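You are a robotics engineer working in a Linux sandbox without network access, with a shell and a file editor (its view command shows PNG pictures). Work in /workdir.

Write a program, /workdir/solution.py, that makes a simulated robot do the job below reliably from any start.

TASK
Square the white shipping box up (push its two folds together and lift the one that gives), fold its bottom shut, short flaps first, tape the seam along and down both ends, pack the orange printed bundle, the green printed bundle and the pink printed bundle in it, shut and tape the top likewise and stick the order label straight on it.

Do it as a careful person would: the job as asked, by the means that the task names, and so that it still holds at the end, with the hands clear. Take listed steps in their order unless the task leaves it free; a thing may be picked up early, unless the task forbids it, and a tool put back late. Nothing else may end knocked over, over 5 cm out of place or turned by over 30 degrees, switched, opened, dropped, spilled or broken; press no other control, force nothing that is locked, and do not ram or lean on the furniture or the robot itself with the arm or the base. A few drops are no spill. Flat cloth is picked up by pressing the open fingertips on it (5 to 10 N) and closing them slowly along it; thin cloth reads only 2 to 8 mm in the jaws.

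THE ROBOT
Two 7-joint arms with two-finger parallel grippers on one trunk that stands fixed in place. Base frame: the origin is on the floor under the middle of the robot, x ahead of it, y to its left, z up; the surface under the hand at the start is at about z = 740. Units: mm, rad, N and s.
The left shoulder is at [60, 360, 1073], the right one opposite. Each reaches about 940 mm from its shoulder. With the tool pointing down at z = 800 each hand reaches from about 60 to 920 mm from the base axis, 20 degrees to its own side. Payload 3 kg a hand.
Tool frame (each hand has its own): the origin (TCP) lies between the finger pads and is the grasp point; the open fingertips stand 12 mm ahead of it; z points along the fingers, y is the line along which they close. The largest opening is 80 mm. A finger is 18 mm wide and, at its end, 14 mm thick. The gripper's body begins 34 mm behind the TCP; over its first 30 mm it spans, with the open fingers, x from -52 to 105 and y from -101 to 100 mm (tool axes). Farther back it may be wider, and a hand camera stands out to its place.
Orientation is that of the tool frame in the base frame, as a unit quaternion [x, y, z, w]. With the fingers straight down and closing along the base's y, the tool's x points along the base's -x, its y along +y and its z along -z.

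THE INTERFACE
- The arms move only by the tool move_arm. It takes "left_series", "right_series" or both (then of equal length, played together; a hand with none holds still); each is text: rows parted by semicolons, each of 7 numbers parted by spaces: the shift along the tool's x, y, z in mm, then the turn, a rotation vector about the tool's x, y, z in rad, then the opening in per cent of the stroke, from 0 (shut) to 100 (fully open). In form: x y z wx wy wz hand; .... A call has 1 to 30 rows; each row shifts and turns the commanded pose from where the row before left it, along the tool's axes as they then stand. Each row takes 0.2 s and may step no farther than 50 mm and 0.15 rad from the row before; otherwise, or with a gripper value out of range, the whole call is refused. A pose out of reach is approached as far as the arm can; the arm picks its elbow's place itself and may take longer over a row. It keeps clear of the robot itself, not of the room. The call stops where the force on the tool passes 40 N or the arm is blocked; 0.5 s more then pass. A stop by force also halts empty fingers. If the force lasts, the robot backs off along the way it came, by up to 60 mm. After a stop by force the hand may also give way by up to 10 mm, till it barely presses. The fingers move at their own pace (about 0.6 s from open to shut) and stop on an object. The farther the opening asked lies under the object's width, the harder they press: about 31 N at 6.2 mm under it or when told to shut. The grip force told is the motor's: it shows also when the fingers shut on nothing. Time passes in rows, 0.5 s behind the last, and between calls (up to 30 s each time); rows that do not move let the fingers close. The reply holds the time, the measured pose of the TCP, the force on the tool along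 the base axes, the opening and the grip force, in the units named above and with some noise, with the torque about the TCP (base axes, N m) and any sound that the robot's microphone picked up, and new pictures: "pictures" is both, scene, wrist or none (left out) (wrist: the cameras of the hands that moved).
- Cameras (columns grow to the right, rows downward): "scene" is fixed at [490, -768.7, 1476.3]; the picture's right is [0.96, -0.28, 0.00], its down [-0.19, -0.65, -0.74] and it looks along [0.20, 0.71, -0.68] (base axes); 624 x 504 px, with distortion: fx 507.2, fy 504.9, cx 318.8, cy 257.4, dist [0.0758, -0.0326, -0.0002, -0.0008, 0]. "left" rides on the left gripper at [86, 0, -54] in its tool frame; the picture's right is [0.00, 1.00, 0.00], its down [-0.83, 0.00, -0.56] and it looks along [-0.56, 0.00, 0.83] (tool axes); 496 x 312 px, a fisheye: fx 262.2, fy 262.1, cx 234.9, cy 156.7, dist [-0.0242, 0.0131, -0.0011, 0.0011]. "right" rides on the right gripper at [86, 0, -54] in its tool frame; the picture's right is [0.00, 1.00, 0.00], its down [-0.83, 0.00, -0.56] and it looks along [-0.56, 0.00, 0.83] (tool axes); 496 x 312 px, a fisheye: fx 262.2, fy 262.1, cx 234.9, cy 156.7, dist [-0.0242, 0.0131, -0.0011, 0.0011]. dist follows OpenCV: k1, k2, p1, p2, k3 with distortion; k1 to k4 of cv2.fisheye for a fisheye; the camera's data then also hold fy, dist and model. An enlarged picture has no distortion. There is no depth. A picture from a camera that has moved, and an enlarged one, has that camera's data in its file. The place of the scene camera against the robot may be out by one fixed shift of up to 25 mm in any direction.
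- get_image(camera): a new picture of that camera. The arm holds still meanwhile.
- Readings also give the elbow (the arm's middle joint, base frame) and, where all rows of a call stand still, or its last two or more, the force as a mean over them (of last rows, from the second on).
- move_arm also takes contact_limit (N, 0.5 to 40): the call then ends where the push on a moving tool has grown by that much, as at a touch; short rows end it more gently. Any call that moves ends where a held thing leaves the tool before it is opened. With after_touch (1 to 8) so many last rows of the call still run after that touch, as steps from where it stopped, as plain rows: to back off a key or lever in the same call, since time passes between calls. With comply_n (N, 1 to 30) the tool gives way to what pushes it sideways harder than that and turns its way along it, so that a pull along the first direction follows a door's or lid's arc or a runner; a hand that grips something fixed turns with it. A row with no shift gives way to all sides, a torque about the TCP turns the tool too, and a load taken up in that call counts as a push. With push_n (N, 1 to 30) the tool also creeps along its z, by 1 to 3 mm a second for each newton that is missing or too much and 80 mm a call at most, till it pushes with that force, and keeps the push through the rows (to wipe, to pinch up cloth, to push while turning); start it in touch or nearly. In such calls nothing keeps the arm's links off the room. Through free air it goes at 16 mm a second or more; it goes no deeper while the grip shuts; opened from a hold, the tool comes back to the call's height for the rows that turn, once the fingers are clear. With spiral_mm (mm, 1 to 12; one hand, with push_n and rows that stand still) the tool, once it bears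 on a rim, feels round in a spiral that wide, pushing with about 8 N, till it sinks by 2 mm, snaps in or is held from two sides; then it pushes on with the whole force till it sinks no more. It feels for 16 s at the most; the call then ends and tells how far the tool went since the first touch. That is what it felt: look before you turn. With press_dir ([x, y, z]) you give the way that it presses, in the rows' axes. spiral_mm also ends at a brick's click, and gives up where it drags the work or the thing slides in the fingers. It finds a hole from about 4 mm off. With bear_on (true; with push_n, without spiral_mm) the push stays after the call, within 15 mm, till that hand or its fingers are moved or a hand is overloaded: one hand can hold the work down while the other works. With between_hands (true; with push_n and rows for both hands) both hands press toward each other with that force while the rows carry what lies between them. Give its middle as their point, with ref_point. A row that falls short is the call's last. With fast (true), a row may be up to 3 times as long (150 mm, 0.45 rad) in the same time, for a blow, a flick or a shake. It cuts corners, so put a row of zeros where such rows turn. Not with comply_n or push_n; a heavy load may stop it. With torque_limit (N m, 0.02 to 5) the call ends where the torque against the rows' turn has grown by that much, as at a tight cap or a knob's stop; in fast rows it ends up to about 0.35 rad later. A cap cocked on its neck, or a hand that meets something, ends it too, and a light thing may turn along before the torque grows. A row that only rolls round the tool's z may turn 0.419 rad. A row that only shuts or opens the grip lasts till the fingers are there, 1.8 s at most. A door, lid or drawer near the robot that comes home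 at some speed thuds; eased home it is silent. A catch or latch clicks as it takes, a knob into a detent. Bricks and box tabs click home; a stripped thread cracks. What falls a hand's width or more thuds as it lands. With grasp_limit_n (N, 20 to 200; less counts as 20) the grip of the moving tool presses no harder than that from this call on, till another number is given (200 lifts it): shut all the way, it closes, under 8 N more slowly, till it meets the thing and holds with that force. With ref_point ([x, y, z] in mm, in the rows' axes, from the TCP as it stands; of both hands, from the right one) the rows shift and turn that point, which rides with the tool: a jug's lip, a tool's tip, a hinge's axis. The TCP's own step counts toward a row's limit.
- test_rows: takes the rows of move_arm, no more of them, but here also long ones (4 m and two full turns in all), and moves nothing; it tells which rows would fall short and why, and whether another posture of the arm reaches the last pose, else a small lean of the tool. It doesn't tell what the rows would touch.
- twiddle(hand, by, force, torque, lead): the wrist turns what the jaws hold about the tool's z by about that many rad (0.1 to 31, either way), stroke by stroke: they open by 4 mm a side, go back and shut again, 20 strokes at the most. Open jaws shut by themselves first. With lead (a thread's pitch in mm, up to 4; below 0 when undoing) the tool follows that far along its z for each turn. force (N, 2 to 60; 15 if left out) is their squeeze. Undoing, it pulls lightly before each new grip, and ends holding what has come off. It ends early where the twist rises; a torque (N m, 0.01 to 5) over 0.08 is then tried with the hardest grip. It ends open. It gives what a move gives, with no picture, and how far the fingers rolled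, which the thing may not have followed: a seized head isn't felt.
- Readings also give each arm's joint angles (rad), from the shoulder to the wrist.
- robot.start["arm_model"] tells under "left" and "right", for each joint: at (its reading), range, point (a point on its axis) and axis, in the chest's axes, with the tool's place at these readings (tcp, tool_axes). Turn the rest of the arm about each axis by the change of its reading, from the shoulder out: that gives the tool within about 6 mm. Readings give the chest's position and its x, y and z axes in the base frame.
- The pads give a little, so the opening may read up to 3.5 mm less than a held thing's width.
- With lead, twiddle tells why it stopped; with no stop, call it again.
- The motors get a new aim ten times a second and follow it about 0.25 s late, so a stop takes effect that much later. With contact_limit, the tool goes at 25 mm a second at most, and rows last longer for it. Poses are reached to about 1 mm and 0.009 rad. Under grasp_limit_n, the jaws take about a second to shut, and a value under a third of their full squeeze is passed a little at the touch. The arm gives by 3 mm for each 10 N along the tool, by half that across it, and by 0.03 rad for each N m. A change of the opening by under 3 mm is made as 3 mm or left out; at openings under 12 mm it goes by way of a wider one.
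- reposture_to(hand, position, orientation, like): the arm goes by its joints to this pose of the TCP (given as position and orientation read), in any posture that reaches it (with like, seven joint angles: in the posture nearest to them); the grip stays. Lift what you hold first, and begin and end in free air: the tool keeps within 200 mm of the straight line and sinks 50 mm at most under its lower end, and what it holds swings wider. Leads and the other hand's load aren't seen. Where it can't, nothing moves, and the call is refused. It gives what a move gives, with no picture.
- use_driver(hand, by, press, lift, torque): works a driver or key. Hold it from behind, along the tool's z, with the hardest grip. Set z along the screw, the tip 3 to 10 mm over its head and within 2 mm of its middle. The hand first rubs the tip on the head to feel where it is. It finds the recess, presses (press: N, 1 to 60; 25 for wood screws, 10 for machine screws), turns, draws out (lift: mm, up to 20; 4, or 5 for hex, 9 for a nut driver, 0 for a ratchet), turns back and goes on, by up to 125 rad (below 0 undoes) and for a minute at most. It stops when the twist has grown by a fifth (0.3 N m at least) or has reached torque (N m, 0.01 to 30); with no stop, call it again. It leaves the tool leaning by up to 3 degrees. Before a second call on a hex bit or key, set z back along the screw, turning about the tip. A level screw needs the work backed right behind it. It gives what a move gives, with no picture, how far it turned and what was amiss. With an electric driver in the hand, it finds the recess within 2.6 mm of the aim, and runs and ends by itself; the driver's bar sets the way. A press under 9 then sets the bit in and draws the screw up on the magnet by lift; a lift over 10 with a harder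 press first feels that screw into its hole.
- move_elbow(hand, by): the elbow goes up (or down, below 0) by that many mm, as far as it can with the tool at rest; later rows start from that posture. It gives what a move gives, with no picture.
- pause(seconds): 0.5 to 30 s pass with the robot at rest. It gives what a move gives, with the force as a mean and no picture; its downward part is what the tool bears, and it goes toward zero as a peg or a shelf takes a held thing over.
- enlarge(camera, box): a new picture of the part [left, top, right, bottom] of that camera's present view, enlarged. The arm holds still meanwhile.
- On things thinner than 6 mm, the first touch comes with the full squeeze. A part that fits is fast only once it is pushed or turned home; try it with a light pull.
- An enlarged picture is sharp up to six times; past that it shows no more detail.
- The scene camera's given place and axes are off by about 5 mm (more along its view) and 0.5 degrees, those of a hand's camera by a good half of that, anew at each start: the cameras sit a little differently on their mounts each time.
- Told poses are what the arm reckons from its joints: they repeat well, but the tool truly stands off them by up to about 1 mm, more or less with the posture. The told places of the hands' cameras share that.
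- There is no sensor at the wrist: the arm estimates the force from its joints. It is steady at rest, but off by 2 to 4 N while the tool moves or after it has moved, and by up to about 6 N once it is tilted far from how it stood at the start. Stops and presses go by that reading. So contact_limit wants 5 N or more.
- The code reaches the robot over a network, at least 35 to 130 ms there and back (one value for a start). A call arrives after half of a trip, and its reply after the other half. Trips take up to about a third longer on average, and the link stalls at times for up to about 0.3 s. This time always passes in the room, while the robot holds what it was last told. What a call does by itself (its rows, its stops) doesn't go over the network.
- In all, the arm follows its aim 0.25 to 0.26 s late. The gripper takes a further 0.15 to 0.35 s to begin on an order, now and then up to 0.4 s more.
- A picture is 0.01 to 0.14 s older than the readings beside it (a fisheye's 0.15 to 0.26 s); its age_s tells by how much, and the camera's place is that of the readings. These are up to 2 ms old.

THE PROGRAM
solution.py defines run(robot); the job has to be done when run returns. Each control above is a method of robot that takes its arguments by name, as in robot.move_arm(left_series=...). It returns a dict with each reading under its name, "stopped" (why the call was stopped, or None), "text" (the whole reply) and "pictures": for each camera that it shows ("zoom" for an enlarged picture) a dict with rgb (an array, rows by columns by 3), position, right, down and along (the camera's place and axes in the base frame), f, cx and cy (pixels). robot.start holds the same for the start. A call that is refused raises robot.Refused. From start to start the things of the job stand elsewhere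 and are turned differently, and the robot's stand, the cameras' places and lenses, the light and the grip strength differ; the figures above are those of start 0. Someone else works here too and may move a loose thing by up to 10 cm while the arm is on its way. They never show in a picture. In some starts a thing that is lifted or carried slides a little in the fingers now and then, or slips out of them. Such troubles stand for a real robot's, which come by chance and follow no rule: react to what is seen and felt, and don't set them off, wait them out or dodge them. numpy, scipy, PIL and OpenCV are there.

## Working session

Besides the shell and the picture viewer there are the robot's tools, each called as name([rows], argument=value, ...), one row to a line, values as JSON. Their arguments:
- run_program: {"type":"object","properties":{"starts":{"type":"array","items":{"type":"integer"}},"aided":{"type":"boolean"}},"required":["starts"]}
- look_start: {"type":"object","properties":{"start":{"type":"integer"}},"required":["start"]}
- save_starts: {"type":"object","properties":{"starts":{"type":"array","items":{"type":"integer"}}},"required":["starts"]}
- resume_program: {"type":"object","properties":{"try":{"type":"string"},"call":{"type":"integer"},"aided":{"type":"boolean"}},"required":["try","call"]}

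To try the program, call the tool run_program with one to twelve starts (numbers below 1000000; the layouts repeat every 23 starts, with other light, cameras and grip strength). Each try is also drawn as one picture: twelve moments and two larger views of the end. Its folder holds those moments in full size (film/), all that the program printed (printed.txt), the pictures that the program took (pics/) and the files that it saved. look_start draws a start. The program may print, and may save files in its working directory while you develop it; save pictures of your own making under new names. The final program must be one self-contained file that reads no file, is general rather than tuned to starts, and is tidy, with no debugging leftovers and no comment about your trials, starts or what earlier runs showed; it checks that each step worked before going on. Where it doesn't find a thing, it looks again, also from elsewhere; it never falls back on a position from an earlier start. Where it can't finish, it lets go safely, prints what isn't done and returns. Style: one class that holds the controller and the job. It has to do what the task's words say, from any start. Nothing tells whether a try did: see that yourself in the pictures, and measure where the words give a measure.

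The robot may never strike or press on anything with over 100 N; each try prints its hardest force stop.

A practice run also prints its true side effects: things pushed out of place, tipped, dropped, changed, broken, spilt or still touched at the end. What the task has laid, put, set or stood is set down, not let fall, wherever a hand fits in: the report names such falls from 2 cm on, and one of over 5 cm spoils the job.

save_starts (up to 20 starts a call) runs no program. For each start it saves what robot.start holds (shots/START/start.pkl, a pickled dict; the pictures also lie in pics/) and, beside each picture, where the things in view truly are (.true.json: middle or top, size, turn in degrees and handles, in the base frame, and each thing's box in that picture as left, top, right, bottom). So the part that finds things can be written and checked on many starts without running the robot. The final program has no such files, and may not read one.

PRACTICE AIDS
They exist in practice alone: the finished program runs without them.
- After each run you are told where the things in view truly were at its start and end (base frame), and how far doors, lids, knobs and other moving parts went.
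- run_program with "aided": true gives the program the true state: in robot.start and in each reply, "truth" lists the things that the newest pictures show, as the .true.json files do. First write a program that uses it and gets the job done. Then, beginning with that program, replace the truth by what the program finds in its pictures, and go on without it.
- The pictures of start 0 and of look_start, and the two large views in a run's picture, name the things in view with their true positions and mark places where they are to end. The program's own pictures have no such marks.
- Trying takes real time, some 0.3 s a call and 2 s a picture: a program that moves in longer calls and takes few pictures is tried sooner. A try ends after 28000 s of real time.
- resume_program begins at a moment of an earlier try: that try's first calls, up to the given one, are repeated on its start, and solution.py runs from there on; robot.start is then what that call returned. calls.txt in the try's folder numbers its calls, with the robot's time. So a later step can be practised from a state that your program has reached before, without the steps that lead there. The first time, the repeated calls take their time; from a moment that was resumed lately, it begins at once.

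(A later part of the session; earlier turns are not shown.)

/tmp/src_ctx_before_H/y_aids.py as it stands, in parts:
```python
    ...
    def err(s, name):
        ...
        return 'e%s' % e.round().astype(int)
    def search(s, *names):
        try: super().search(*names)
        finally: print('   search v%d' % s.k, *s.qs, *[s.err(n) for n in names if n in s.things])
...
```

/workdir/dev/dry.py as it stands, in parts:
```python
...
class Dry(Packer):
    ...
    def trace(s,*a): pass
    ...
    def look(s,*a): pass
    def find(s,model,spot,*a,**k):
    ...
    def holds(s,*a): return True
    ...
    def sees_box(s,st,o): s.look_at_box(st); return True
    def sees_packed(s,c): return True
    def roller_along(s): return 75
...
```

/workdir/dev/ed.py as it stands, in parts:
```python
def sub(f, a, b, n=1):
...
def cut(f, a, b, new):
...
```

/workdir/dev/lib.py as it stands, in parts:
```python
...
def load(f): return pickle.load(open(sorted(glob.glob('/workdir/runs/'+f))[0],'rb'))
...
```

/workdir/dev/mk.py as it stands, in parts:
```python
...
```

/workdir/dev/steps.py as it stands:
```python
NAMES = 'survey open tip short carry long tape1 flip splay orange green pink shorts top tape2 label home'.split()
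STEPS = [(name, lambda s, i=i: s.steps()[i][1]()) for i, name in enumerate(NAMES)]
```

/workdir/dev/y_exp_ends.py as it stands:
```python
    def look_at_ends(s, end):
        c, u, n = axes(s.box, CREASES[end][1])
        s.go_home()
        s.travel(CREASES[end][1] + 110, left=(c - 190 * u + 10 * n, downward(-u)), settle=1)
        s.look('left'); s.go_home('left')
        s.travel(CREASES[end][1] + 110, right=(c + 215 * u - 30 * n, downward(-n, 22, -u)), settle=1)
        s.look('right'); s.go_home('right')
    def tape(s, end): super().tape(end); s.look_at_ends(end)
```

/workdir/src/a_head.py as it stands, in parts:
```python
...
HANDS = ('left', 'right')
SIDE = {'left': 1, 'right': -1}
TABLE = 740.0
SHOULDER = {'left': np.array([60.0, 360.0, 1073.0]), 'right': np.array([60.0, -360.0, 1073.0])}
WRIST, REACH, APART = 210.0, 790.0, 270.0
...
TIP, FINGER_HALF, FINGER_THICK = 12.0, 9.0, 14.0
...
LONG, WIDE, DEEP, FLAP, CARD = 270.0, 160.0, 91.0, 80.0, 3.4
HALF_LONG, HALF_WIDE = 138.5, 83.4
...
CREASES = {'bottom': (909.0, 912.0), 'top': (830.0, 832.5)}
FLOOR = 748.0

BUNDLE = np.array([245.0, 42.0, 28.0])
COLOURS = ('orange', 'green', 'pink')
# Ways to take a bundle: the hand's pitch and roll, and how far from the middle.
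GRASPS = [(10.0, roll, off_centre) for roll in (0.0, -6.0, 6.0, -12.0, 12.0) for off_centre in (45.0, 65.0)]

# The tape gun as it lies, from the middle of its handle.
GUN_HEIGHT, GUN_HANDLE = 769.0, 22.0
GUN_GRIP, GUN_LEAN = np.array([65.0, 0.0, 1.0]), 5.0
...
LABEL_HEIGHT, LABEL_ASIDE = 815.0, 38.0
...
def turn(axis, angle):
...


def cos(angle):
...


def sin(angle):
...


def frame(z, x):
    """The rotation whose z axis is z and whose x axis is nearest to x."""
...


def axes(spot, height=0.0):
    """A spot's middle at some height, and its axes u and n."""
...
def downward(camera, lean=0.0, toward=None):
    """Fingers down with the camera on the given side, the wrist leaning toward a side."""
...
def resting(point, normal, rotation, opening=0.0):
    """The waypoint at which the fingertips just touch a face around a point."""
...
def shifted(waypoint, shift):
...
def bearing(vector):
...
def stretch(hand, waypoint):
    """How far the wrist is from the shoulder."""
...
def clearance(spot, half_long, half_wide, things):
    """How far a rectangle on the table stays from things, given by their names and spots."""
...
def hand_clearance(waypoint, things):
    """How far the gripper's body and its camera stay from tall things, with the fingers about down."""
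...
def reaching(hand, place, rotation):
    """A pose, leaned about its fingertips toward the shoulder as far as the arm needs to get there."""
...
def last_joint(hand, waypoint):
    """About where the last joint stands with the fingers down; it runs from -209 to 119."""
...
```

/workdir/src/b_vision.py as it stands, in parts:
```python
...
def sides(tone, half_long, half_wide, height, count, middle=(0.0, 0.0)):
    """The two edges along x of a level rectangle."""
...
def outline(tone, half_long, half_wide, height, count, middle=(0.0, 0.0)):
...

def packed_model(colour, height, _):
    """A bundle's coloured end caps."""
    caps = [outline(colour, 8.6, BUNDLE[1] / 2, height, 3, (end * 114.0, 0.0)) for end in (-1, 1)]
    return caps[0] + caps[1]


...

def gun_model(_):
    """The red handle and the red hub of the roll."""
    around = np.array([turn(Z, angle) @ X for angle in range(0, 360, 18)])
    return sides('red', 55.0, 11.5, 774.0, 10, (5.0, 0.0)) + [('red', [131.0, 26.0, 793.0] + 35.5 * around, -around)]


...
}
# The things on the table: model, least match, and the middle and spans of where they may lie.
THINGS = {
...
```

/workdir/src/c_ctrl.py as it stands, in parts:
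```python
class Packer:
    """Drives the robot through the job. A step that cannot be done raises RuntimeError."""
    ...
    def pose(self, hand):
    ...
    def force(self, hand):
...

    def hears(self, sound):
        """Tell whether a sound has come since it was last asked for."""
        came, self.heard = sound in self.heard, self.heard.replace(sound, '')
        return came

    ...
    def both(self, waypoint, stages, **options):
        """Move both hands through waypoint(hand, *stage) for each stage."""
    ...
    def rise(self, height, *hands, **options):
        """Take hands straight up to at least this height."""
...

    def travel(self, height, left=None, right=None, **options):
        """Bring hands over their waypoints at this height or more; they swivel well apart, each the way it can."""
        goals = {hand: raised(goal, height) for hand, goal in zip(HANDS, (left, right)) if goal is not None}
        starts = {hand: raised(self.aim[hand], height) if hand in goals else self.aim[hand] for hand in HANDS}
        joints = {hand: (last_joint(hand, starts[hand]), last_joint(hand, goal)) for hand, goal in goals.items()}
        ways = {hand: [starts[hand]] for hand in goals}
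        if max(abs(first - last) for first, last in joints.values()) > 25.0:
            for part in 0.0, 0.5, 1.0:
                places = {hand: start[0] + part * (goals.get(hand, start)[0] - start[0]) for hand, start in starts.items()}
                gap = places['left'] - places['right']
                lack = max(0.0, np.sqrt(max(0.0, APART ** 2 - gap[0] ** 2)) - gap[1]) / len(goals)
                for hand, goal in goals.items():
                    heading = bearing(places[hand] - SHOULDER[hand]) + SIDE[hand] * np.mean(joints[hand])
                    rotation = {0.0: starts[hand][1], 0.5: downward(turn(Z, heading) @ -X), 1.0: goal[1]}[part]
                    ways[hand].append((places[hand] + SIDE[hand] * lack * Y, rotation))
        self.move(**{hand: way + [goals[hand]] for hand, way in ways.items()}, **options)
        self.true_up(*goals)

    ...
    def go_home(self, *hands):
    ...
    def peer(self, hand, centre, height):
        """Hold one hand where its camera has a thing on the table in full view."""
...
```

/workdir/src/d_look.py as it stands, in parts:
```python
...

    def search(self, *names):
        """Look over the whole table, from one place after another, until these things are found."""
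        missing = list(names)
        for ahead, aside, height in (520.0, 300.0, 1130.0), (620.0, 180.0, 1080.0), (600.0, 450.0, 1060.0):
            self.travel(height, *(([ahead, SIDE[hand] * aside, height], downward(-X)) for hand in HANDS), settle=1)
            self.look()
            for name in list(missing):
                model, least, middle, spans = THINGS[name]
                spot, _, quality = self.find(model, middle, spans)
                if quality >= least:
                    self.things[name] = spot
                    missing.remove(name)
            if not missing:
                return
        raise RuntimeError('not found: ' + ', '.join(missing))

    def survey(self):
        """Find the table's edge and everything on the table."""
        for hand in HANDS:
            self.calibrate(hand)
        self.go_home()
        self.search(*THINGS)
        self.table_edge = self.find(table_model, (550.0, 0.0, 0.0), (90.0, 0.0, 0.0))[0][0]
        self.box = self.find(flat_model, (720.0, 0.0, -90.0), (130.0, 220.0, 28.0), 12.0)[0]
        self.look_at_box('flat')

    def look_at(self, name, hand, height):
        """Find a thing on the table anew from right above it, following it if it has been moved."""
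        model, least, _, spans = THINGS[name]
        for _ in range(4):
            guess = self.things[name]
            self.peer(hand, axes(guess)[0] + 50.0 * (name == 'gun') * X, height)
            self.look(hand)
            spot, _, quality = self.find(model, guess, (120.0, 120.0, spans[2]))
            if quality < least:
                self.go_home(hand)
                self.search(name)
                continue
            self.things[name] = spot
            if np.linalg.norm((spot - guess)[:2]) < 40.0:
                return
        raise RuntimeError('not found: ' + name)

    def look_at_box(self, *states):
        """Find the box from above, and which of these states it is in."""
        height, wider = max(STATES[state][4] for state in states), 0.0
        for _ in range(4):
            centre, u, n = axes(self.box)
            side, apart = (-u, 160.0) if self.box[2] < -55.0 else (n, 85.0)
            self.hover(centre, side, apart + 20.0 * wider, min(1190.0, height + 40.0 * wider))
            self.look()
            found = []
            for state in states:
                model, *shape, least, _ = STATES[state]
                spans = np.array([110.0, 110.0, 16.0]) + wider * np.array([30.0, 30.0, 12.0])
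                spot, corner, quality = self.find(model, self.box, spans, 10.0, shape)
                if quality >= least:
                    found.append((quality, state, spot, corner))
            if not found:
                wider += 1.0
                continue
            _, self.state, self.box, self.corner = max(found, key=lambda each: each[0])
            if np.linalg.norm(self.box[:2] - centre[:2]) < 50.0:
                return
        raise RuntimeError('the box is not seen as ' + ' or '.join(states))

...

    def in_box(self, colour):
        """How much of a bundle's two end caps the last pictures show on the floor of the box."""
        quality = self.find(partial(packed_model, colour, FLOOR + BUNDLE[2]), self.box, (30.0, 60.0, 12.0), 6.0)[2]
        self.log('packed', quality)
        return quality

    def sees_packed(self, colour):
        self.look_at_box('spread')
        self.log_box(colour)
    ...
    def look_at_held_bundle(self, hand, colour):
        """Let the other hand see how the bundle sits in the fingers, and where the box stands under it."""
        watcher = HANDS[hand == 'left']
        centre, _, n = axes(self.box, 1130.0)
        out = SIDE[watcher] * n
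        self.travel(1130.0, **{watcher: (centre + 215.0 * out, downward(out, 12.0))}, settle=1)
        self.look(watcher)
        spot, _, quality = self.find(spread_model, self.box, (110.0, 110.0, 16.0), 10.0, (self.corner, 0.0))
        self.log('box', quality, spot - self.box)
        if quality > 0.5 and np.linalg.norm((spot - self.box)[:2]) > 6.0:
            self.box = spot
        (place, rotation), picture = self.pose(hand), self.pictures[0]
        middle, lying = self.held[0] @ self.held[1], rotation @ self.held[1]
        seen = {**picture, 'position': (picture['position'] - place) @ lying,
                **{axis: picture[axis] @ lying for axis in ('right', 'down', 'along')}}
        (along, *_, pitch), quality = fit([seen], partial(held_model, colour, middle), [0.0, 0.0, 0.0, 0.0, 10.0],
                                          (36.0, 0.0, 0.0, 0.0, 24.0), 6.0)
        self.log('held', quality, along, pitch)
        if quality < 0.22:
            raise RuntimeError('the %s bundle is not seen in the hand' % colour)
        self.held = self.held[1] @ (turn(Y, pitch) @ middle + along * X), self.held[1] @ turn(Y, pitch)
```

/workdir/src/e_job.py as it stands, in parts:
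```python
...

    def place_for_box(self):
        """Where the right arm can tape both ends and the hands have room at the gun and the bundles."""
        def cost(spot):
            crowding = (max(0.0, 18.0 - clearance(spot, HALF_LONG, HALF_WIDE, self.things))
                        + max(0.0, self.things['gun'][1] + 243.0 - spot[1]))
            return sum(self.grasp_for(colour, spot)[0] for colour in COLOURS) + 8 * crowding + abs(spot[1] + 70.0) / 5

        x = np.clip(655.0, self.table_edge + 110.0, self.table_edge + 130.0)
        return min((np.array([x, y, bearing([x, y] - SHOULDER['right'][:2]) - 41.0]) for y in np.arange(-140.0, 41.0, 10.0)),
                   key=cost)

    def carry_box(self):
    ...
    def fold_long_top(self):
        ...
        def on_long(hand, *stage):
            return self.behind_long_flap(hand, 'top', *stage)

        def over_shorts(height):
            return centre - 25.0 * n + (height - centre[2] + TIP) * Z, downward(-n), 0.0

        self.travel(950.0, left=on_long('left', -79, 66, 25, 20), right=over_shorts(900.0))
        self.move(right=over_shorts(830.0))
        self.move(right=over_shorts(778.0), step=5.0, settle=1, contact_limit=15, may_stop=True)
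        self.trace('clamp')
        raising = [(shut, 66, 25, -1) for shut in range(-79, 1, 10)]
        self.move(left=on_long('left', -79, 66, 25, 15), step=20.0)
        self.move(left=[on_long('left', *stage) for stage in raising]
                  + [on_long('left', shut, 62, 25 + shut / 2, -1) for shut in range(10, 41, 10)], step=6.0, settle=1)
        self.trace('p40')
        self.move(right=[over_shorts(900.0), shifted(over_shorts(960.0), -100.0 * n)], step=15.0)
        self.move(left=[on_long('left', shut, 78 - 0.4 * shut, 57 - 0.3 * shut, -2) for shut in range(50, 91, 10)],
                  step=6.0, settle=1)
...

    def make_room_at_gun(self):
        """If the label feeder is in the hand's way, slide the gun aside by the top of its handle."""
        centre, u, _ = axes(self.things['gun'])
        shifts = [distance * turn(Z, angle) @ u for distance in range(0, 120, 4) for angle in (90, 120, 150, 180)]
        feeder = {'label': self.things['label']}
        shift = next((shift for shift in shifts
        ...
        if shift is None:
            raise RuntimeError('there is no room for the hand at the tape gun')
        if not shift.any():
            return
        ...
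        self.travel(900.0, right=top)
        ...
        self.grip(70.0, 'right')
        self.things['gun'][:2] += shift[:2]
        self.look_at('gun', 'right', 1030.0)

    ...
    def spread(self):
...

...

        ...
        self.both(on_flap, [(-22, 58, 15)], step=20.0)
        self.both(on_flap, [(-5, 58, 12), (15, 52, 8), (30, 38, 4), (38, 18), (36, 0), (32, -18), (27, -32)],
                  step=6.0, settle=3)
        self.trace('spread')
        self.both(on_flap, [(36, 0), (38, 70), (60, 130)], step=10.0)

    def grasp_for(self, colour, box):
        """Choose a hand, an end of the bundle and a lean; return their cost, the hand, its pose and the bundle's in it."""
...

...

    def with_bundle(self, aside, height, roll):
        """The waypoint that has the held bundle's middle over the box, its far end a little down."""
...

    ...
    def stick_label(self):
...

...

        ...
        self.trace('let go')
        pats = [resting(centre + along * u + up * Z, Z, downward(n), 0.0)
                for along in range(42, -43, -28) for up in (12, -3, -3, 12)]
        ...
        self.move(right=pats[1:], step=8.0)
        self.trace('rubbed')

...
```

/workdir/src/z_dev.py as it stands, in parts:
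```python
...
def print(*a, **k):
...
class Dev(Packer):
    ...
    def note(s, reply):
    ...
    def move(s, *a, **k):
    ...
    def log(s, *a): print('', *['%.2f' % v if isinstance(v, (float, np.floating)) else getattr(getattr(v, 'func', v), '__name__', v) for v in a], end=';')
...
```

View /workdir/pics/m.png

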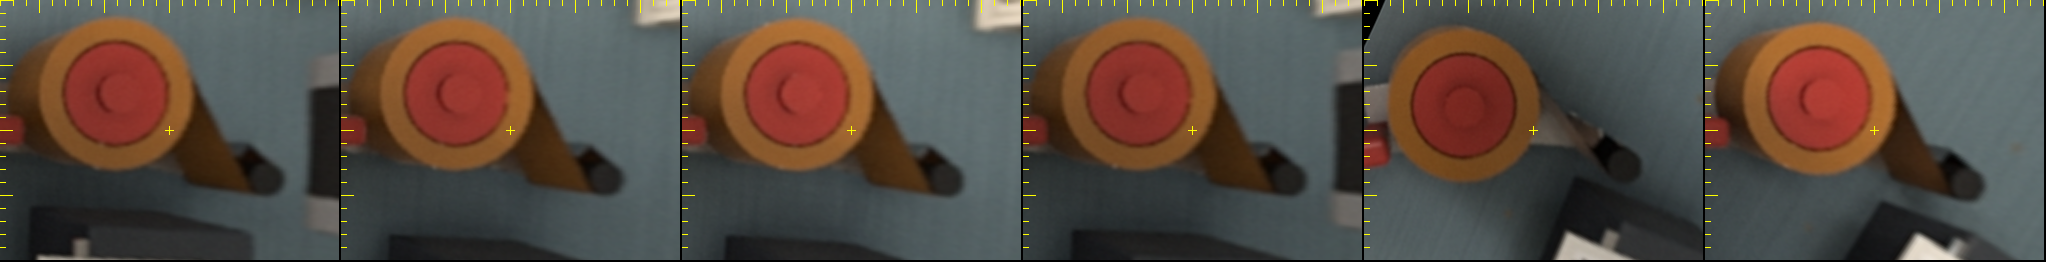

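```bash
cd /workdir; cat > src/y_exp.py <<'EOF'
    def stick_label(s):
        s.aim = {h: s.pose(h) for h in HANDS}; s.opening['right'] = 0.0
        s.box = pickle.load(open('/workdir/runs/088_start16/at_label.pkl', 'rb'))[1]['box']
        centre, u, n = axes(s.box, CREASES['top'][1] + CARD / 2)
        centre = centre - LABEL_ASIDE * n
        for along in range(42, -43, -28):
            for up in (12, 4, 1, -1, -3, -3, -3, 12):
                s.move(right=resting(centre + along * u + up * Z, Z, downward(n), 0.0), step=8.0, may_stop=True)
                builtins.print(along, up, s.pose('right')[0][2], s.force('right'), end=' | ')
            builtins.print()
        s.note(s.robot.enlarge(camera='right', box=[100, 60, 400, 300]))
        raise robot_stop()
EOF
cat >> src/y_exp.py <<'EOF'
def robot_stop(): return SystemExit()
EOF
python3 - <<'EOF'
import pickle
n,d=pickle.load(open('/workdir/runs/088_start16/at_label.pkl','rb')); pickle.dump((374,d),open('/workdir/runs/088_start16/at_label.pkl','wb'))
EOF
sed -i 's/raise robot_stop()/raise s.robot.Refused("exp")/; /^def robot_stop/d' src/y_exp.py; python3 dev/mk.py resume=088_start16:label
```

```text
resume 088_start16 call 374
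```

resume_program(try="088_start16", call=374)

```text
start 16: the program ran to its end; ended at 1032 s after 34 calls; force stops 0; side effects: none; picture: runs/089_start16/film.png
truly, at the start (base frame, mm): orange printed bundle middle [783.0, 159.0, 754.0], turned 5.0 degrees; white shipping box inside top [653.0, -30.0, 823.0], turned -90.0 degrees; green printed bundle middle [763.0, 240.0, 754.0], turned 176.0 degrees; pink printed bundle middle [922.0, 374.0, 754.0], turned -167.0 degrees; order label middle [768.0, -615.0, 815.0], turned -70.0 degrees; white shipping box right bottom flap middle [611.0, -245.0, 745.0], turned to -0.0 degrees (shut 90.0, open 0.0); white shipping box back bottom flap middle [607.0, -190.0, 751.0], turned to 0.0 degrees (shut 90.0, open 0.0); white shipping box right wall middle [694.0, -245.0, 745.0], turned to 2.0 degrees (shut 90.0, open 0.0); white shipping box back wall middle [694.0, -190.0, 751.0], turned to 178.0 degrees (shut 90.0, open 0.0); white shipping box left bottom flap middle [610.0, 25.0, 748.0], turned to 0.0 degrees (shut 90.0, open 0.0); white shipping box right top flap middle [776.0, -245.0, 745.0], turned to -0.0 degrees (shut 90.0, open 0.0); white shipping box left wall middle [692.0, 25.0, 748.0], turned to 2.0 degrees (shut 90.0, open 0.0); white shipping box back top flap middle [780.0, -189.0, 751.0], turned to 0.0 degrees (shut 90.0, open 0.0); white shipping box front bottom flap middle [606.0, -30.0, 742.0], turned to 0.0 degrees (shut 90.0, open 0.0); white shipping box left top flap middle [775.0, 26.0, 748.0], turned to 0.0 degrees (shut 90.0, open 0.0); white shipping box front top flap middle [779.0, -29.0, 742.0], turned to 0.0 degrees (shut 90.0, open 0.0)
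truly, at the end (base frame, mm): white shipping box middle [666.0, -157.0, 787.0], turned 163.0 degrees; orange printed bundle middle [701.0, -28.0, 761.0], turned 163.0 degrees; white shipping box inside top [690.0, -79.0, 748.0], turned 163.0 degrees; green printed bundle middle [688.0, -69.0, 761.0], turned -17.0 degrees; pink printed bundle middle [677.0, -114.0, 761.0], turned 162.0 degrees; order label middle [673.0, -113.0, 835.0], turned -106.0 degrees; white shipping box front top flap middle [678.0, -118.0, 833.0], turned to 90.2 degrees (shut 90.0, open 0.0); white shipping box right top flap middle [596.0, -50.0, 829.0], turned to 89.9 degrees (shut 90.0, open 0.0); white shipping box back top flap middle [698.0, -38.0, 833.0], turned to 90.1 degrees (shut 90.0, open 0.0); white shipping box front bottom flap middle [678.0, -118.0, 742.0], turned to 90.0 degrees (shut 90.0, open 0.0); white shipping box right wall middle [557.0, -39.0, 787.0], turned to 88.8 degrees (shut 90.0, open 0.0); white shipping box back wall middle [710.0, 1.0, 787.0], turned to 91.2 degrees (shut 90.0, open 0.0); white shipping box left top flap middle [780.0, -106.0, 829.0], turned to 89.9 degrees (shut 90.0, open 0.0); white shipping box back bottom flap middle [698.0, -38.0, 742.0], turned to 90.0 degrees (shut 90.0, open 0.0); white shipping box left bottom flap middle [780.0, -106.0, 745.0], turned to 89.7 degrees (shut 90.0, open 0.0); white shipping box left wall middle [819.0, -117.0, 787.0], turned to 88.8 degrees (shut 90.0, open 0.0)
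truly, parts that move: white shipping box right bottom flap turns from 90 (shut) to 0 (open) degrees: -0 at the start, -0 to 153.3 on the way, 89.7 at the end; white shipping box back bottom flap turns from 90 (shut) to 0 (open) degrees: 0 at the start, -0.2 to 90.4 on the way, 90 at the end; white shipping box right wall turns from 90 (shut) to 0 (open) degrees: 2 at the start, 2 to 135 on the way, 88.8 at the end; white shipping box back wall turns from 90 (shut) to 0 (open) degrees: 178 at the start, 45 to 178 on the way, 91.2 at the end; white shipping box left bottom flap turns from 90 (shut) to 0 (open) degrees: 0 at the start, 0 to 154.5 on the way, 89.7 at the end; white shipping box right top flap turns from 90 (shut) to 0 (open) degrees: -0 at the start, -0 to 122.7 on the way, 89.9 at the end; white shipping box left wall turns from 90 (shut) to 0 (open) degrees: 2 at the start, 2 to 135 on the way, 88.8 at the end; white shipping box back top flap turns from 90 (shut) to 0 (open) degrees: 0 at the start, -146.6 to 90.3 on the way, 90.1 at the end
resync right
== label 374
42 12 858.5 [ 2.1 -0.8  0.1] | 42 4 850.0 [ 0.4 -0.1  1.4] | 42 1 847.8 [-0.3 -0.4  2.5] | 42 -1 847.7 [-0.9 -0.6  5.3] | 42 -3 847.7 [-2.4 -1.   9. ] | 42 -3 847.7 [-2.8 -0.9  9.2] | 42 -3 847.7 [-2.6 -1.1  9.1] | 42 12 857.8 [ 1.9 -1.5 -0.1] | 
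14 12 859.0 [ 2.6 -1.2  0.8] | 14 4 850.4 [ 1.2 -0.7  1.2] | 14 1 847.6 [0.5 0.2 3.3] | 14 -1 847.6 [-0.3 -0.4  6.3] | 14 -3 847.6 [-1.9 -0.8 10.3] | 14 -3 847.6 [-2.  -0.7 10.2] | 14 -3 847.6 [-2.  -0.6 10.1] | 14 12 858.5 [ 1.1  0.2 -0.3] | 
-14 12 857.9 [ 2.1 -1.7  0.5] | -14 4 850.9 [ 0.8 -1.3  2.2] | -14 1 847.8 [ 1.5 -0.7  1.2] | -14 -1 847.7 [ 0.1 -1.1  5.6] | -14 -3 847.7 [-1.6 -1.5  9.6] | -14 -3 847.7 [-1.6 -1.5  9.8] | -14 -3 847.7 [-1.6 -1.5  9.7] | -14 12 857.9 [ 2.1 -1.1 -0.1] | 
-42 12 858.7 [ 3.2 -1.8  0.3] | -42 4 850.4 [ 1.5 -1.   1.3] | -42 1 847.7 [ 1.2 -1.1  2.7] | -42 -1 847.7 [ 0.  -1.6  6.5] | -42 -3 847.6 [-1.7 -2.3 10.9] | -42 -3 847.6 [-1.7 -2.3 11. ] | -42 -3 847.6 [-1.8 -2.3 10.7] | -42 12 858.0 [ 0.1  0.  -0.1] | 
FAILED exp [('<lambda>', 1462), ('persist', 1413), ('stick_label', 1577)]
failed #407 t=1032 L[ 520 300 1130] f[-0.4 0.6 0.2] w16 j0.0,1.2,0.1 R[ 640 -102 858] f[ 0.1 0. -0.1] w0 j0.9,1.0,1.7 
[[0.016, -0.295, 0.105, 2.236, 0.03, 1.196, 0.105], [1.283, 0.869, -0.986, 1.829, 0.887, 0.962, 1.744]]
```

```bash
cd /workdir/dev; cp y_exp_ends.py ../src/y_exp.py; for s in 4 5 16 19; do grep " spread " ../runs/088_start$s/log.txt | sed -n 2p | sed 's/ j\[[^]]*\]//g' | cut -c1-130; done; cat > /tmp/e.py <<'EOF'
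from ed import *
# --- bundle sections
sub('a', """BUNDLE = np.array([245.0, 42.0, 28.0])
""", """# A bundle's length, and its width and height as it lies flat or on its side.
BUNDLE_LONG, SECTIONS = 245.0, [(42.0, 28.0), (28.0, 42.0)]
""")
cut('b', "def packed_model(", "def gun_model", '''def packed_model(colour, width, height, _):
    """A bundle's coloured end caps."""
    caps = [outline(colour, 8.6, width / 2, height, 3, (end * 114.0, 0.0)) for end in (-1, 1)]
    return caps[0] + caps[1]


def bundle_model(colour, width, height, _):
    return packed_model(colour, width, height, _) + sides('light', 100.0, width / 2, height, 6)


def held_model(colour, width, thickness, middle, pitch):
    """A bundle about the point where it is held, its far end tipped down by pitch."""
    features = packed_model(colour, width, thickness / 2, None) + sides('light', 40.0, width / 2, thickness / 2, 6, (40.0, 0.0))
    return [(tone, (points + middle) @ turn(Y, pitch).T, turn(Y, pitch) @ inward) for tone, points, inward in features]


''')
cut('b', "# The things on the table: model", None, '''# The things on the table: a model for each way to lie, least match, and the middle and spans of where they may be.
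THINGS = {
    'gun': ([gun_model], 0.55, (700.0, -350.0, 0.0), (230.0, 300.0, 80.0)),
    'label': ([label_model], 0.5, (800.0, -520.0, 0.0), (220.0, 220.0, 45.0)),
    **{colour: ([partial(bundle_model, colour, width, TABLE + thickness) for width, thickness in SECTIONS],
                0.4, (770.0, 230.0, 0.0), (230.0, 470.0, 90.0)) for colour in COLOURS},
}



''')
cut('d', "    def search(self", "    def survey", '''    def locate(self, name, guess, spans):
        """Note where a thing lies if the last pictures show it near a guess; tell whether they do."""
        models, least = THINGS[name][:2]
        spot, _, quality = max((self.find(model, guess, spans) for model in models), key=lambda each: each[2])
        if quality >= least:
            self.things[name] = spot
        return quality >= least

    def search(self, names, hands=HANDS):
        """Look over the whole table, from one place after another, until these things are found."""
        for ahead, aside, height in (520.0, 300.0, 1130.0), (680.0, 240.0, 1090.0), (600.0, 450.0, 1060.0):
            self.travel(height, **{hand: ([ahead, SIDE[hand] * aside, height], downward(-X)) for hand in hands}, settle=1)
            self.look(*hands)
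            names = [name for name in names if not self.locate(name, *THINGS[name][2:])]
            if not names:
                return
        raise RuntimeError('not found: ' + ', '.join(names))

''')
sub('d', "self.search(*THINGS)", "self.search(list(THINGS))")
cut('d', "    def look_at(self, name", "    def look_at_box", '''    def look_at(self, name, hand, height):
        """Find a thing on the table anew from right above it, following it if it has been moved."""
        for _ in range(4):
            guess = self.things[name]
            self.peer(hand, axes(guess)[0] + 50.0 * (name == 'gun') * X, height)
            self.look(hand)
            if not self.locate(name, guess, (136.0, 136.0, THINGS[name][3][2])):
                self.go_home(hand)
                self.search([name], HANDS if name in COLOURS else [hand])
            elif np.linalg.norm((self.things[name] - guess)[:2]) < 40.0:
                return
        raise RuntimeError('not found: ' + name)

''')
cut('d', "    def in_box(self", "    def sees_packed", '''    def in_box(self, colour):
        """How much of a bundle's two end caps the last pictures show on the floor of the box or on another bundle."""
        ways = [(width, FLOOR + thickness) for width, thickness in SECTIONS] + [(SECTIONS[0][0], FLOOR + 2 * SECTIONS[0][1])]
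        quality = max(self.find(partial(packed_model, colour, *way), self.box, (30.0, 60.0, 12.0), 6.0)[2] for way in ways)
        self.log('packed', quality)
        return quality

''')
sub('d', "partial(held_model, colour, middle)", "partial(held_model, colour, *self.section(hand), middle)")
sub('c', "    def hears(self", '''    def section(self, hand):
        """The width and height of the bundle in a hand, or None if it holds none."""
        return next((section for section in SECTIONS if self.holds(hand, section[0])), None)

    def hears(self''')
sub('y', """    def search(s, *names):
        try: super().search(*names)""", """    def search(s, names, *a):
        try: super().search(names, *a)""")
# --- picking and dragging
cut('e', "    def grasp_for(self", "    def with_bundle", '''    def faults(self, hand, waypoint, box):
        """By how much a hand that is low over the table exceeds what the arm can do and the room that it has."""
        joint = last_joint(hand, waypoint)
        room = hand_clearance(waypoint, {'box': box, 'label': self.things['label']})
        return np.maximum([stretch(hand, waypoint) - REACH - 6.0, joint - 105.0, -200.0 - joint, (10.0 - room) / 2], 0.0).sum()

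    def grasp_for(self, colour, spot, box):
        """Choose a hand, an end of a bundle and a lean; return cost and faults, the hand, its pose and the bundle's in it."""
        others, choices = {name: where for name, where in self.things.items() if name != colour}, []
        for hand, flip, (pitch, roll, off_centre) in product(HANDS, (0.0, 180.0), GRASPS):
            centre, far, _ = axes([*spot[:2], spot[2] + flip], TABLE + 12.0)
            tip, rotation = centre - off_centre * far, turn(far, roll) @ downward(far, pitch, -far)
            place, rotation = reaching(hand, tip - TIP * rotation[:, 2], rotation)
            lift = max(0.0, np.abs(rotation[2, :2]) @ [FINGER_HALF, 42.0] - 9.0)
            grip, lean = (place + lift * Z, rotation), np.degrees(np.arccos(-rotation[2, 2]))
            lying = rotation.T @ frame(np.cross(rotation[:, 1], far), far)
            held = lying @ [off_centre, 0.0, 2.0 - lift] + TIP * Z, lying
            faults = (self.faults(hand, grip, box) + max(0.0, lean - 18.0)
                      + max(0.0, 4.0 - clearance([*tip[:2], spot[2]], FINGER_HALF, 42.0, others)))
            cost = lean + off_centre / 3 + 10 * (hand == 'right') + stretch(hand, grip) / 100 + 5 * faults
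            choices.append((cost, faults, hand, grip, held))
        return min(choices, key=lambda choice: choice[0])

    def drag_for(self, colour):
        """Choose where to press on a bundle and how to slide it to a better place; return the cost, hand, waypoint and shift."""
        spot, choices = self.things[colour], []
        centre, u, _ = axes(spot, TABLE + SECTIONS[0][1])
        others = {'box': self.box, **{name: where for name, where in self.things.items() if name != colour}}
        for (along, heading), distance in product(DRAGS, (50.0, 90.0, 130.0)):
            shift = distance * turn(Z, heading) @ u
            way = [spot + part * shift for part in (0.0, 0.5, 1.0)]
            room = [min(5.0, clearance(on, BUNDLE_LONG / 2, SECTIONS[0][0] / 2, others)) for on in way]
            beyond = way[2][0] + abs(u[0]) * BUNDLE_LONG / 2 - self.table_edge - TABLE_DEEP
            if min(room) < room[0] or way[2][0] < self.table_edge + 60.0 or min(beyond, shift[0]) > 10.0:
                continue
            cost = self.grasp_for(colour, way[2], self.box)[0] + distance / 10
            for hand, camera, lean in product(HANDS, range(0, 360, 90), (0.0, 15.0)):
                point = centre + along * u
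                press = resting(point, Z, reaching(hand, point + TIP * Z, downward(turn(Z, camera) @ u, lean))[1])
                faults = sum(self.faults(hand, shifted(press, part * shift), self.box) for part in (0, 1))
                choices.append((cost + 5 * faults + stretch(hand, press) / 100, hand, press, shift))
        return min(choices, key=lambda choice: choice[0], default=(np.inf,))

    def drag_bundle(self, colour, hand, press, shift):
        self.go_home()
        self.travel(960.0, **{hand: press})
        self.move(**{hand: shifted(press, 25.0 * Z)}, step=15.0, settle=1, contact_limit=10)
        self.press(hand, 30.0, 6.0)
        self.move(**{hand: shifted(self.aim[hand], shift)}, step=8.0, settle=1)
        self.trace('dragged')
        self.rise(960.0, hand, step=20.0)
        self.things[colour] = self.things[colour] + shift

    def pick_bundle(self, colour):
        """Lift a bundle off the table, sliding it first to where the hand has room; return the hand that has it."""
        for attempt in range(3):
            nearer = 'left' if self.things[colour][1] > 0.0 else 'right'
            self.go_home()
            self.look_at(colour, nearer, 1000.0)
            cost, faults, hand, grip, held = self.grasp_for(colour, self.things[colour], self.box)
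            self.log('grasp', cost, faults)
            drag = self.drag_for(colour) if faults > 3.0 and attempt < 2 else (np.inf,)
            if drag[0] > cost + 10.0:
                break
            self.drag_bundle(colour, *drag[1:])
        if hand != nearer:
            self.go_home(nearer)
        self.travel(960.0, **{hand: (*grip, 70.0)})
        self.move(**{hand: shifted(grip, 110.0 * Z)}, step=30.0, settle=1)
        self.move(**{hand: grip}, step=5.0, settle=1, contact_limit=10)
        self.grip(0.0, hand)
        self.trace('gripped')
        if not self.section(hand):
            raise RuntimeError('the %s bundle is not in the fingers' % colour)
        self.held = held[0] + (self.section(hand)[1] - SECTIONS[0][1]) / 2 * held[1][:, 2], held[1]
        self.put_down = partial(self.return_bundle, hand, grip)
        self.move(**{hand: shifted(grip, 30.0 * Z)}, step=8.0)
        self.rise(990.0, hand, step=20.0)
        return hand

    def return_bundle(self, hand, grip):
        """Lay the bundle, if it is still in the hand, where it was taken from."""
        if self.section(hand):
            self.travel(990.0, **{hand: grip}, step=20.0, swing=5.0)
            self.move(**{hand: shifted(grip, 60.0 * Z)}, step=20.0)
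            self.move(**{hand: grip}, step=5.0, contact_limit=8, may_stop=True)

''')
sub('d', """        (place, rotation), picture = self.pose(hand), self.pictures[0]
""", """        if not self.section(hand):
            raise RuntimeError('the %s bundle has slipped' % colour)
        (place, rotation), picture = self.pose(hand), self.pictures[0]
""")
sub('a', """
# The tape gun as it lies""", """# Ways to slide a bundle under the fingertips: where along it they press, and which way they go.
DRAGS = [(0.0, heading) for heading in range(0, 360, 45)] + [(100.0, 0), (-100.0, 180)]

# The tape gun as it lies""")
sub('a', "TABLE = 740.0\n", "# The table's height, and how far in from its edge it is free.\nTABLE, TABLE_DEEP = 740.0, 350.0\n")
sub('c', "    def travel(self", '''    def press(self, hand, depth, force):
        """Go down by up to depth; where the fingertips meet something, stay pressing on it with about this force."""
        if not self.move(**{hand: shifted(self.aim[hand], -depth * Z)}, step=4.0, settle=1, contact_limit=force, may_stop=True):
            self.move(**{hand: shifted(self.pose(hand), -0.35 * force * Z)}, settle=2)

    def travel(self''')
sub('e', """        self.move(right=over_shorts(778.0), step=5.0, settle=1, contact_limit=15, may_stop=True)
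""", """        self.press('right', 60.0, 12.0)
""")
# --- the box's place and the gun's room
cut('e', "    def place_for_box(self):", "        x = np.clip", '''    def place_for_box(self):
        """Where the right arm can tape both ends, and the hands and the spread flaps have room at the gun and the bundles."""
        def cost(spot):
            crowding = (max(0.0, 18.0 - clearance(spot, HALF_LONG, HALF_WIDE, self.things))
                        + max(0.0, 10.0 - clearance(spot, LONG / 2, HALF_WIDE + FLAP, {'gun': gun}))
                        + max(0.0, self.things['gun'][1] + 243.0 - spot[1]))
            return (sum(self.grasp_for(colour, self.things[colour], spot)[0] for colour in COLOURS)
                    + 8 * crowding + abs(spot[1] + 70.0) / 5)

        gun = self.things['gun'] + self.shift_for_gun()
''')
cut('e', "    def make_room_at_gun(self):", "        if not shift.any():", '''    def shift_for_gun(self):
        """The least that the gun has to be slid for the hand to come down clear of the label feeder."""
        centre, u, _ = axes(self.things['gun'])
        for distance, angle in product(range(0, 120, 4), (90, 120, 150, 180)):
            shift = distance * turn(Z, angle) @ u
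            if clearance([*(centre + 59.0 * u + shift)[:2], bearing(u)], 39.0, 101.0, {'label': self.things['label']}) > 3.0:
                return shift
        raise RuntimeError('there is no room for the hand at the tape gun')

    def make_room_at_gun(self):
        """If the label feeder is in the hand's way, slide the gun aside by the top of its handle."""
        shift, u = self.shift_for_gun(), axes(self.things['gun'])[1]
''')
sub('e', "self.things['gun'][:2] += shift[:2]", "self.things['gun'] = self.things['gun'] + shift")
sub('e', """        self.both(on_flap, [(-5, 58, 12), (15, 52, 8), (30, 38, 4), (38, 18), (36, 0), (32, -18), (27, -32)],
                  step=6.0, settle=3)
""", """        self.both(on_flap, [(-5, 58, 12), (15, 52, 8), (30, 38, 4), (38, 18), (36, 0)], step=6.0)
        self.both(on_flap, [(32, -18), (27, -32)], step=5.0, settle=3, contact_limit=20, may_stop=True)
""")
cut('e', "        pats = [resting(", "        self.trace('rubbed')", '''        self.move(right=resting(centre + 42.0 * u + 50.0 * Z, Z, downward(n)), step=20.0)
        for along in range(42, -43, -28):
            self.move(right=[resting(centre + along * u + up * Z, Z, downward(n)) for up in (12, -3, -3, 12)], step=8.0)
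''')
EOF
PYTHONPATH=. python3 /tmp/e.py; grep -n "BUNDLE\[" ../src/*.py lib.py; cat dry.py | head -40
```

```text
182 t493 spread [680 108 815] f[2.1 3.2 6.7] w0 | [ 643 -112 815] f[ 0.8 -3.8 7.1] w0 | 
176 t482 spread [734 43 817] f[0.4 1.6 4.7] w0 | [ 674 -174 815] f[-1.9 -3.9 7. ] w0 | 
182 t487 spread [719 27 816] f[0.4 2.7 6.9] w0 | [ 662 -186 816] f[-0.1 -5.1 7.1] w0 | 
200 t508 spread [720 40 817] f[1.9 4.9 7. ] w0 | [ 663 -175 817] f[-2.2 -5. 7.7] w0 | 
from lib import *
exec(open('steps.py').read())
L=pickle.load(open('layouts.pkl','rb'))
class Dry(Packer):
    def __init__(s,l):
        class R: start={**{h+'_position':[520,300*SIDE[h],1130] for h in HANDS},**{h+'_orientation':[0,1,0,0] for h in HANDS}}
        super().__init__(R); s.l=l; s.worst={}; s.things={k:v.copy() for k,v in l['things'].items()}; s.f=0; s.g=[]
    def pose(s,h): return s.aim[h] if hasattr(s,'aim') else super().pose(h)
    def force(s,h): s.f+=3; return np.array([0,0,s.f])
    def trace(s,*a): pass
    log=trace
    def wait(s,t): pass
    def calibrate(s,h): pass
    def search(s,*a): pass
    def look(s,*a): pass
    def find(s,model,spot,*a,**k):
        if model is table_model: return [s.l['edge']],0,1
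        if model is flat_model and s.box is None: return s.l['box'].copy(),0,1
        return np.array(spot,float), 65. if model is sleeve_model else 90., 1.
    def look_at_held_gun(s,*a): pass
    look_at_held_bundle=log_gun=log_label=log_box=look_at_held_gun
    def sees_label_on_feeder(s): return False
    def sees_label_on_box(s): return True
    def sees_gun_at(s,p): return True
    def holds(s,*a): return True
    def width(s,h): return 3
    def sees_box(s,st,o): s.look_at_box(st); return True
    def sees_packed(s,c): return True
    def roller_along(s): return 75
    def grasp_for(s,c,b):
        r=super().grasp_for(c,b); g=r[2]
        if b is s.box: s.g.append('%s%s l%.0f o%.0f w%.0f'%(c[0],r[1][0],np.degrees(np.arccos(-g[1][2,2])),abs((r[3][1].T@(r[3][0]-TIP*Z))[0]),hand_clearance(g,{'box':b})))
        return r
    def feel_wall(s,end,along,up,lean): return along
    def check(s,h,w):
        k=(sys._getframe(2).f_code.co_name,sys._getframe(3).f_code.co_name,sys._getframe(4).f_code.co_name); k=next((x for x in k if x not in ('move','both','travel','rise','hover','peer','grip')),k[-1])
        st=np.degrees(Rotation.from_matrix(reaching(h,*w[:2])[1].T@w[1]).magnitude())
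        if st>s.worst.get((k,h[0]),2.5): s.worst[k,h[0]]=round(st)
    def repose(s,h,w,p): s.check(h,w); s.aim[h]=(np.array(w[0],float),w[1])
    def move(s,left=None,right=None,**k):
```

```bash
cd /workdir/dev; cat > k23.py <<'EOF'
from lib import *
L=pickle.load(open('layouts.pkl','rb'))
class P(Packer):
    def __init__(s,l): s.things={k:v.copy() for k,v in l['things'].items()}; s.table_edge=l['edge']
rng=np.random.default_rng(0); tot=[]
items=L.items() if isinstance(L,dict) else enumerate(L)
for i,l in items:
    if i in (6,9,13,14,15): continue
    p=P(l); t=time.time(); p.box=p.place_for_box(); o=[]; gun=p.things['gun']+p.shift_for_gun()
    hd='%2d box%s flap%.0f sh%.0f'%(i,p.box.round(),clearance(p.box,135,163,{'gun':gun}),np.linalg.norm(p.shift_for_gun()))
    for c in COLOURS:
        g=p.grasp_for(c,p.things[c],p.box); base=p.things[c].copy(); bad=[]; nd=0
        for k in range(int(sys.argv[1])):
            a=rng.uniform(0,360); p.things[c]=base+[*(rng.uniform(40,100)*np.array([cos(a),sin(a)])),rng.uniform(-10,10)]
            oth={n:w for n,w in p.things.items() if n!=c}
            if clearance(p.things[c],122,21,oth)<2 or clearance(p.box,138,83,{c:p.things[c]})<2 or p.things[c][0]<p.table_edge+40 or p.things[c][0]+122*abs(cos(p.things[c][2]))>max(p.table_edge+380,base[0]+122*abs(cos(base[2])))+(p.things[c][1]>280)*60: continue
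            f0=p.grasp_for(c,p.things[c],p.box)[1]; df=0
            for att in range(3):
                cost,f=p.grasp_for(c,p.things[c],p.box)[:2]
                d=p.drag_for(c) if f>3 and att<2 else (np.inf,)
                if d[0]>cost+10: break
                df=max(df,p.faults(d[1],d[2],p.box)); p.things[c]=p.things[c]+d[3]; nd+=1
            tot.append((f0,f,df))
            if f>4 or df>4: bad.append((round(f0),round(f),round(df)))
        p.things[c]=base; o.append('%s %s f%.0f d%d %s'%(c[0],g[2][0],g[1],nd,bad or '')); del p.things[c]
    print(hd,*o,'%.0fs'%(time.time()-t),flush=True)
tot=np.array(tot); print(len(tot),(tot>4).mean(0))
EOF
python3 k23.py 8
```

```text
 0 box[655. -30. -12.] flap15 sh32 o l f0 d0  g l f0 d0  p l f0 d0  3s
 1 box[ 655. -110.  -18.] flap80 sh0 o l f0 d1 [(8, 8, 0)] g l f0 d0  p l f0 d0  4s
 2 box[655. -50. -13.] flap11 sh0 o l f0 d0  g l f0 d0  p l f0 d0  3s
 3 box[655.  40.  -7.] flap151 sh4 o r f5 d2 [(5, 5, 0)] g l f0 d1 [(26, 0, 24)] p l f0 d1  8s
 4 box[655.   0. -10.] flap30 sh12 o l f0 d0  g l f0 d0  p l f0 d0  4s
 5 box[687. -70. -16.] flap35 sh0 o l f0 d0  g l f0 d0  p l f0 d0  4s
 7 box[685.  10. -10.] flap15 sh0 o l f0 d2  g l f0 d0  p l f0 d0  5s
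 8 box[655. -20. -11.] flap15 sh0 o l f0 d3  g l f0 d0  p l f0 d0  5s
10 box[655.  20.  -8.] flap14 sh20 o l f0 d0  g l f0 d0  p l f0 d0  3s
11 box[655. -40. -13.] flap12 sh0 o l f0 d2  g l f0 d0  p l f0 d0  4s
12 box[687. -70. -16.] flap22 sh0 o l f0 d3  g l f0 d0  p l f0 d0  5s
16 box[687. -80. -17.] flap130 sh24 o l f0 d1 [(12, 12, 0)] g l f0 d0  p l f0 d0  4s
17 box[685. -70. -16.] flap33 sh12 o l f0 d4 [(13, 0, 5), (24, 0, 10)] g l f0 d0  p l f0 d0  5s
18 box[687.  10. -10.] flap16 sh0 o l f0 d1  g l f0 d0  p l f0 d0  4s
19 box[686. -70. -16.] flap50 sh0 o l f0 d1  g l f0 d0  p l f0 d0  5s
248 [0.09 0.01 0.01]
```

```bash
cd /workdir; cat > src/y_exp.py <<'EOF'
    def pack(s, colour):
        if colour == 'orange':
            s.go_home(); s.look_at(colour, 'left', 1000.0)
            c, u, n = axes(s.things[colour], 768.0); bc, bu, bn = axes(s.box)
            s.drag_bundle(colour, 'left', resting(c, Z, downward(Y, 15.0)), -((c - bc) @ bn - 200.0) * bn)
            print('meant', s.things[colour])
        if colour == 'green':
            h = s.pick_bundle(colour); p, R = s.aim[h]; far = R @ s.held[1][:, 0]
            R2 = turn(far * [1, 1, 0], -70.0 * np.sign(far[0])) @ R
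            s.move(**{h: (p - 150 * X - 50 * Y, R2)}, step=15, swing=4); s.move(**{h: shifted(s.aim[h], (835 - s.aim[h][0][2]) * Z)}, step=5, contact_limit=8, may_stop=True)
            s.grip(100.0, h); s.held = s.put_down = None; s.rise(1000.0, h); s.things[colour] = s.things[colour] + [-150, -50, 0]
        super().pack(colour)
    def look_at(s, name, *a):
        g = s.things[name].copy()
        try: Packer.look_at(s, name, *a)
        finally: print('   %s v%d' % (name, s.k), *s.qs, s.err(name), s.things[name] - g, 'tilt', s.T.get(name + ' printed bundle', {}).get('tilt'))
EOF
python3 dev/mk.py resume=088_start19:orange stop=tape2 trace=1
```

```text
resume 088_start19 call 204
```

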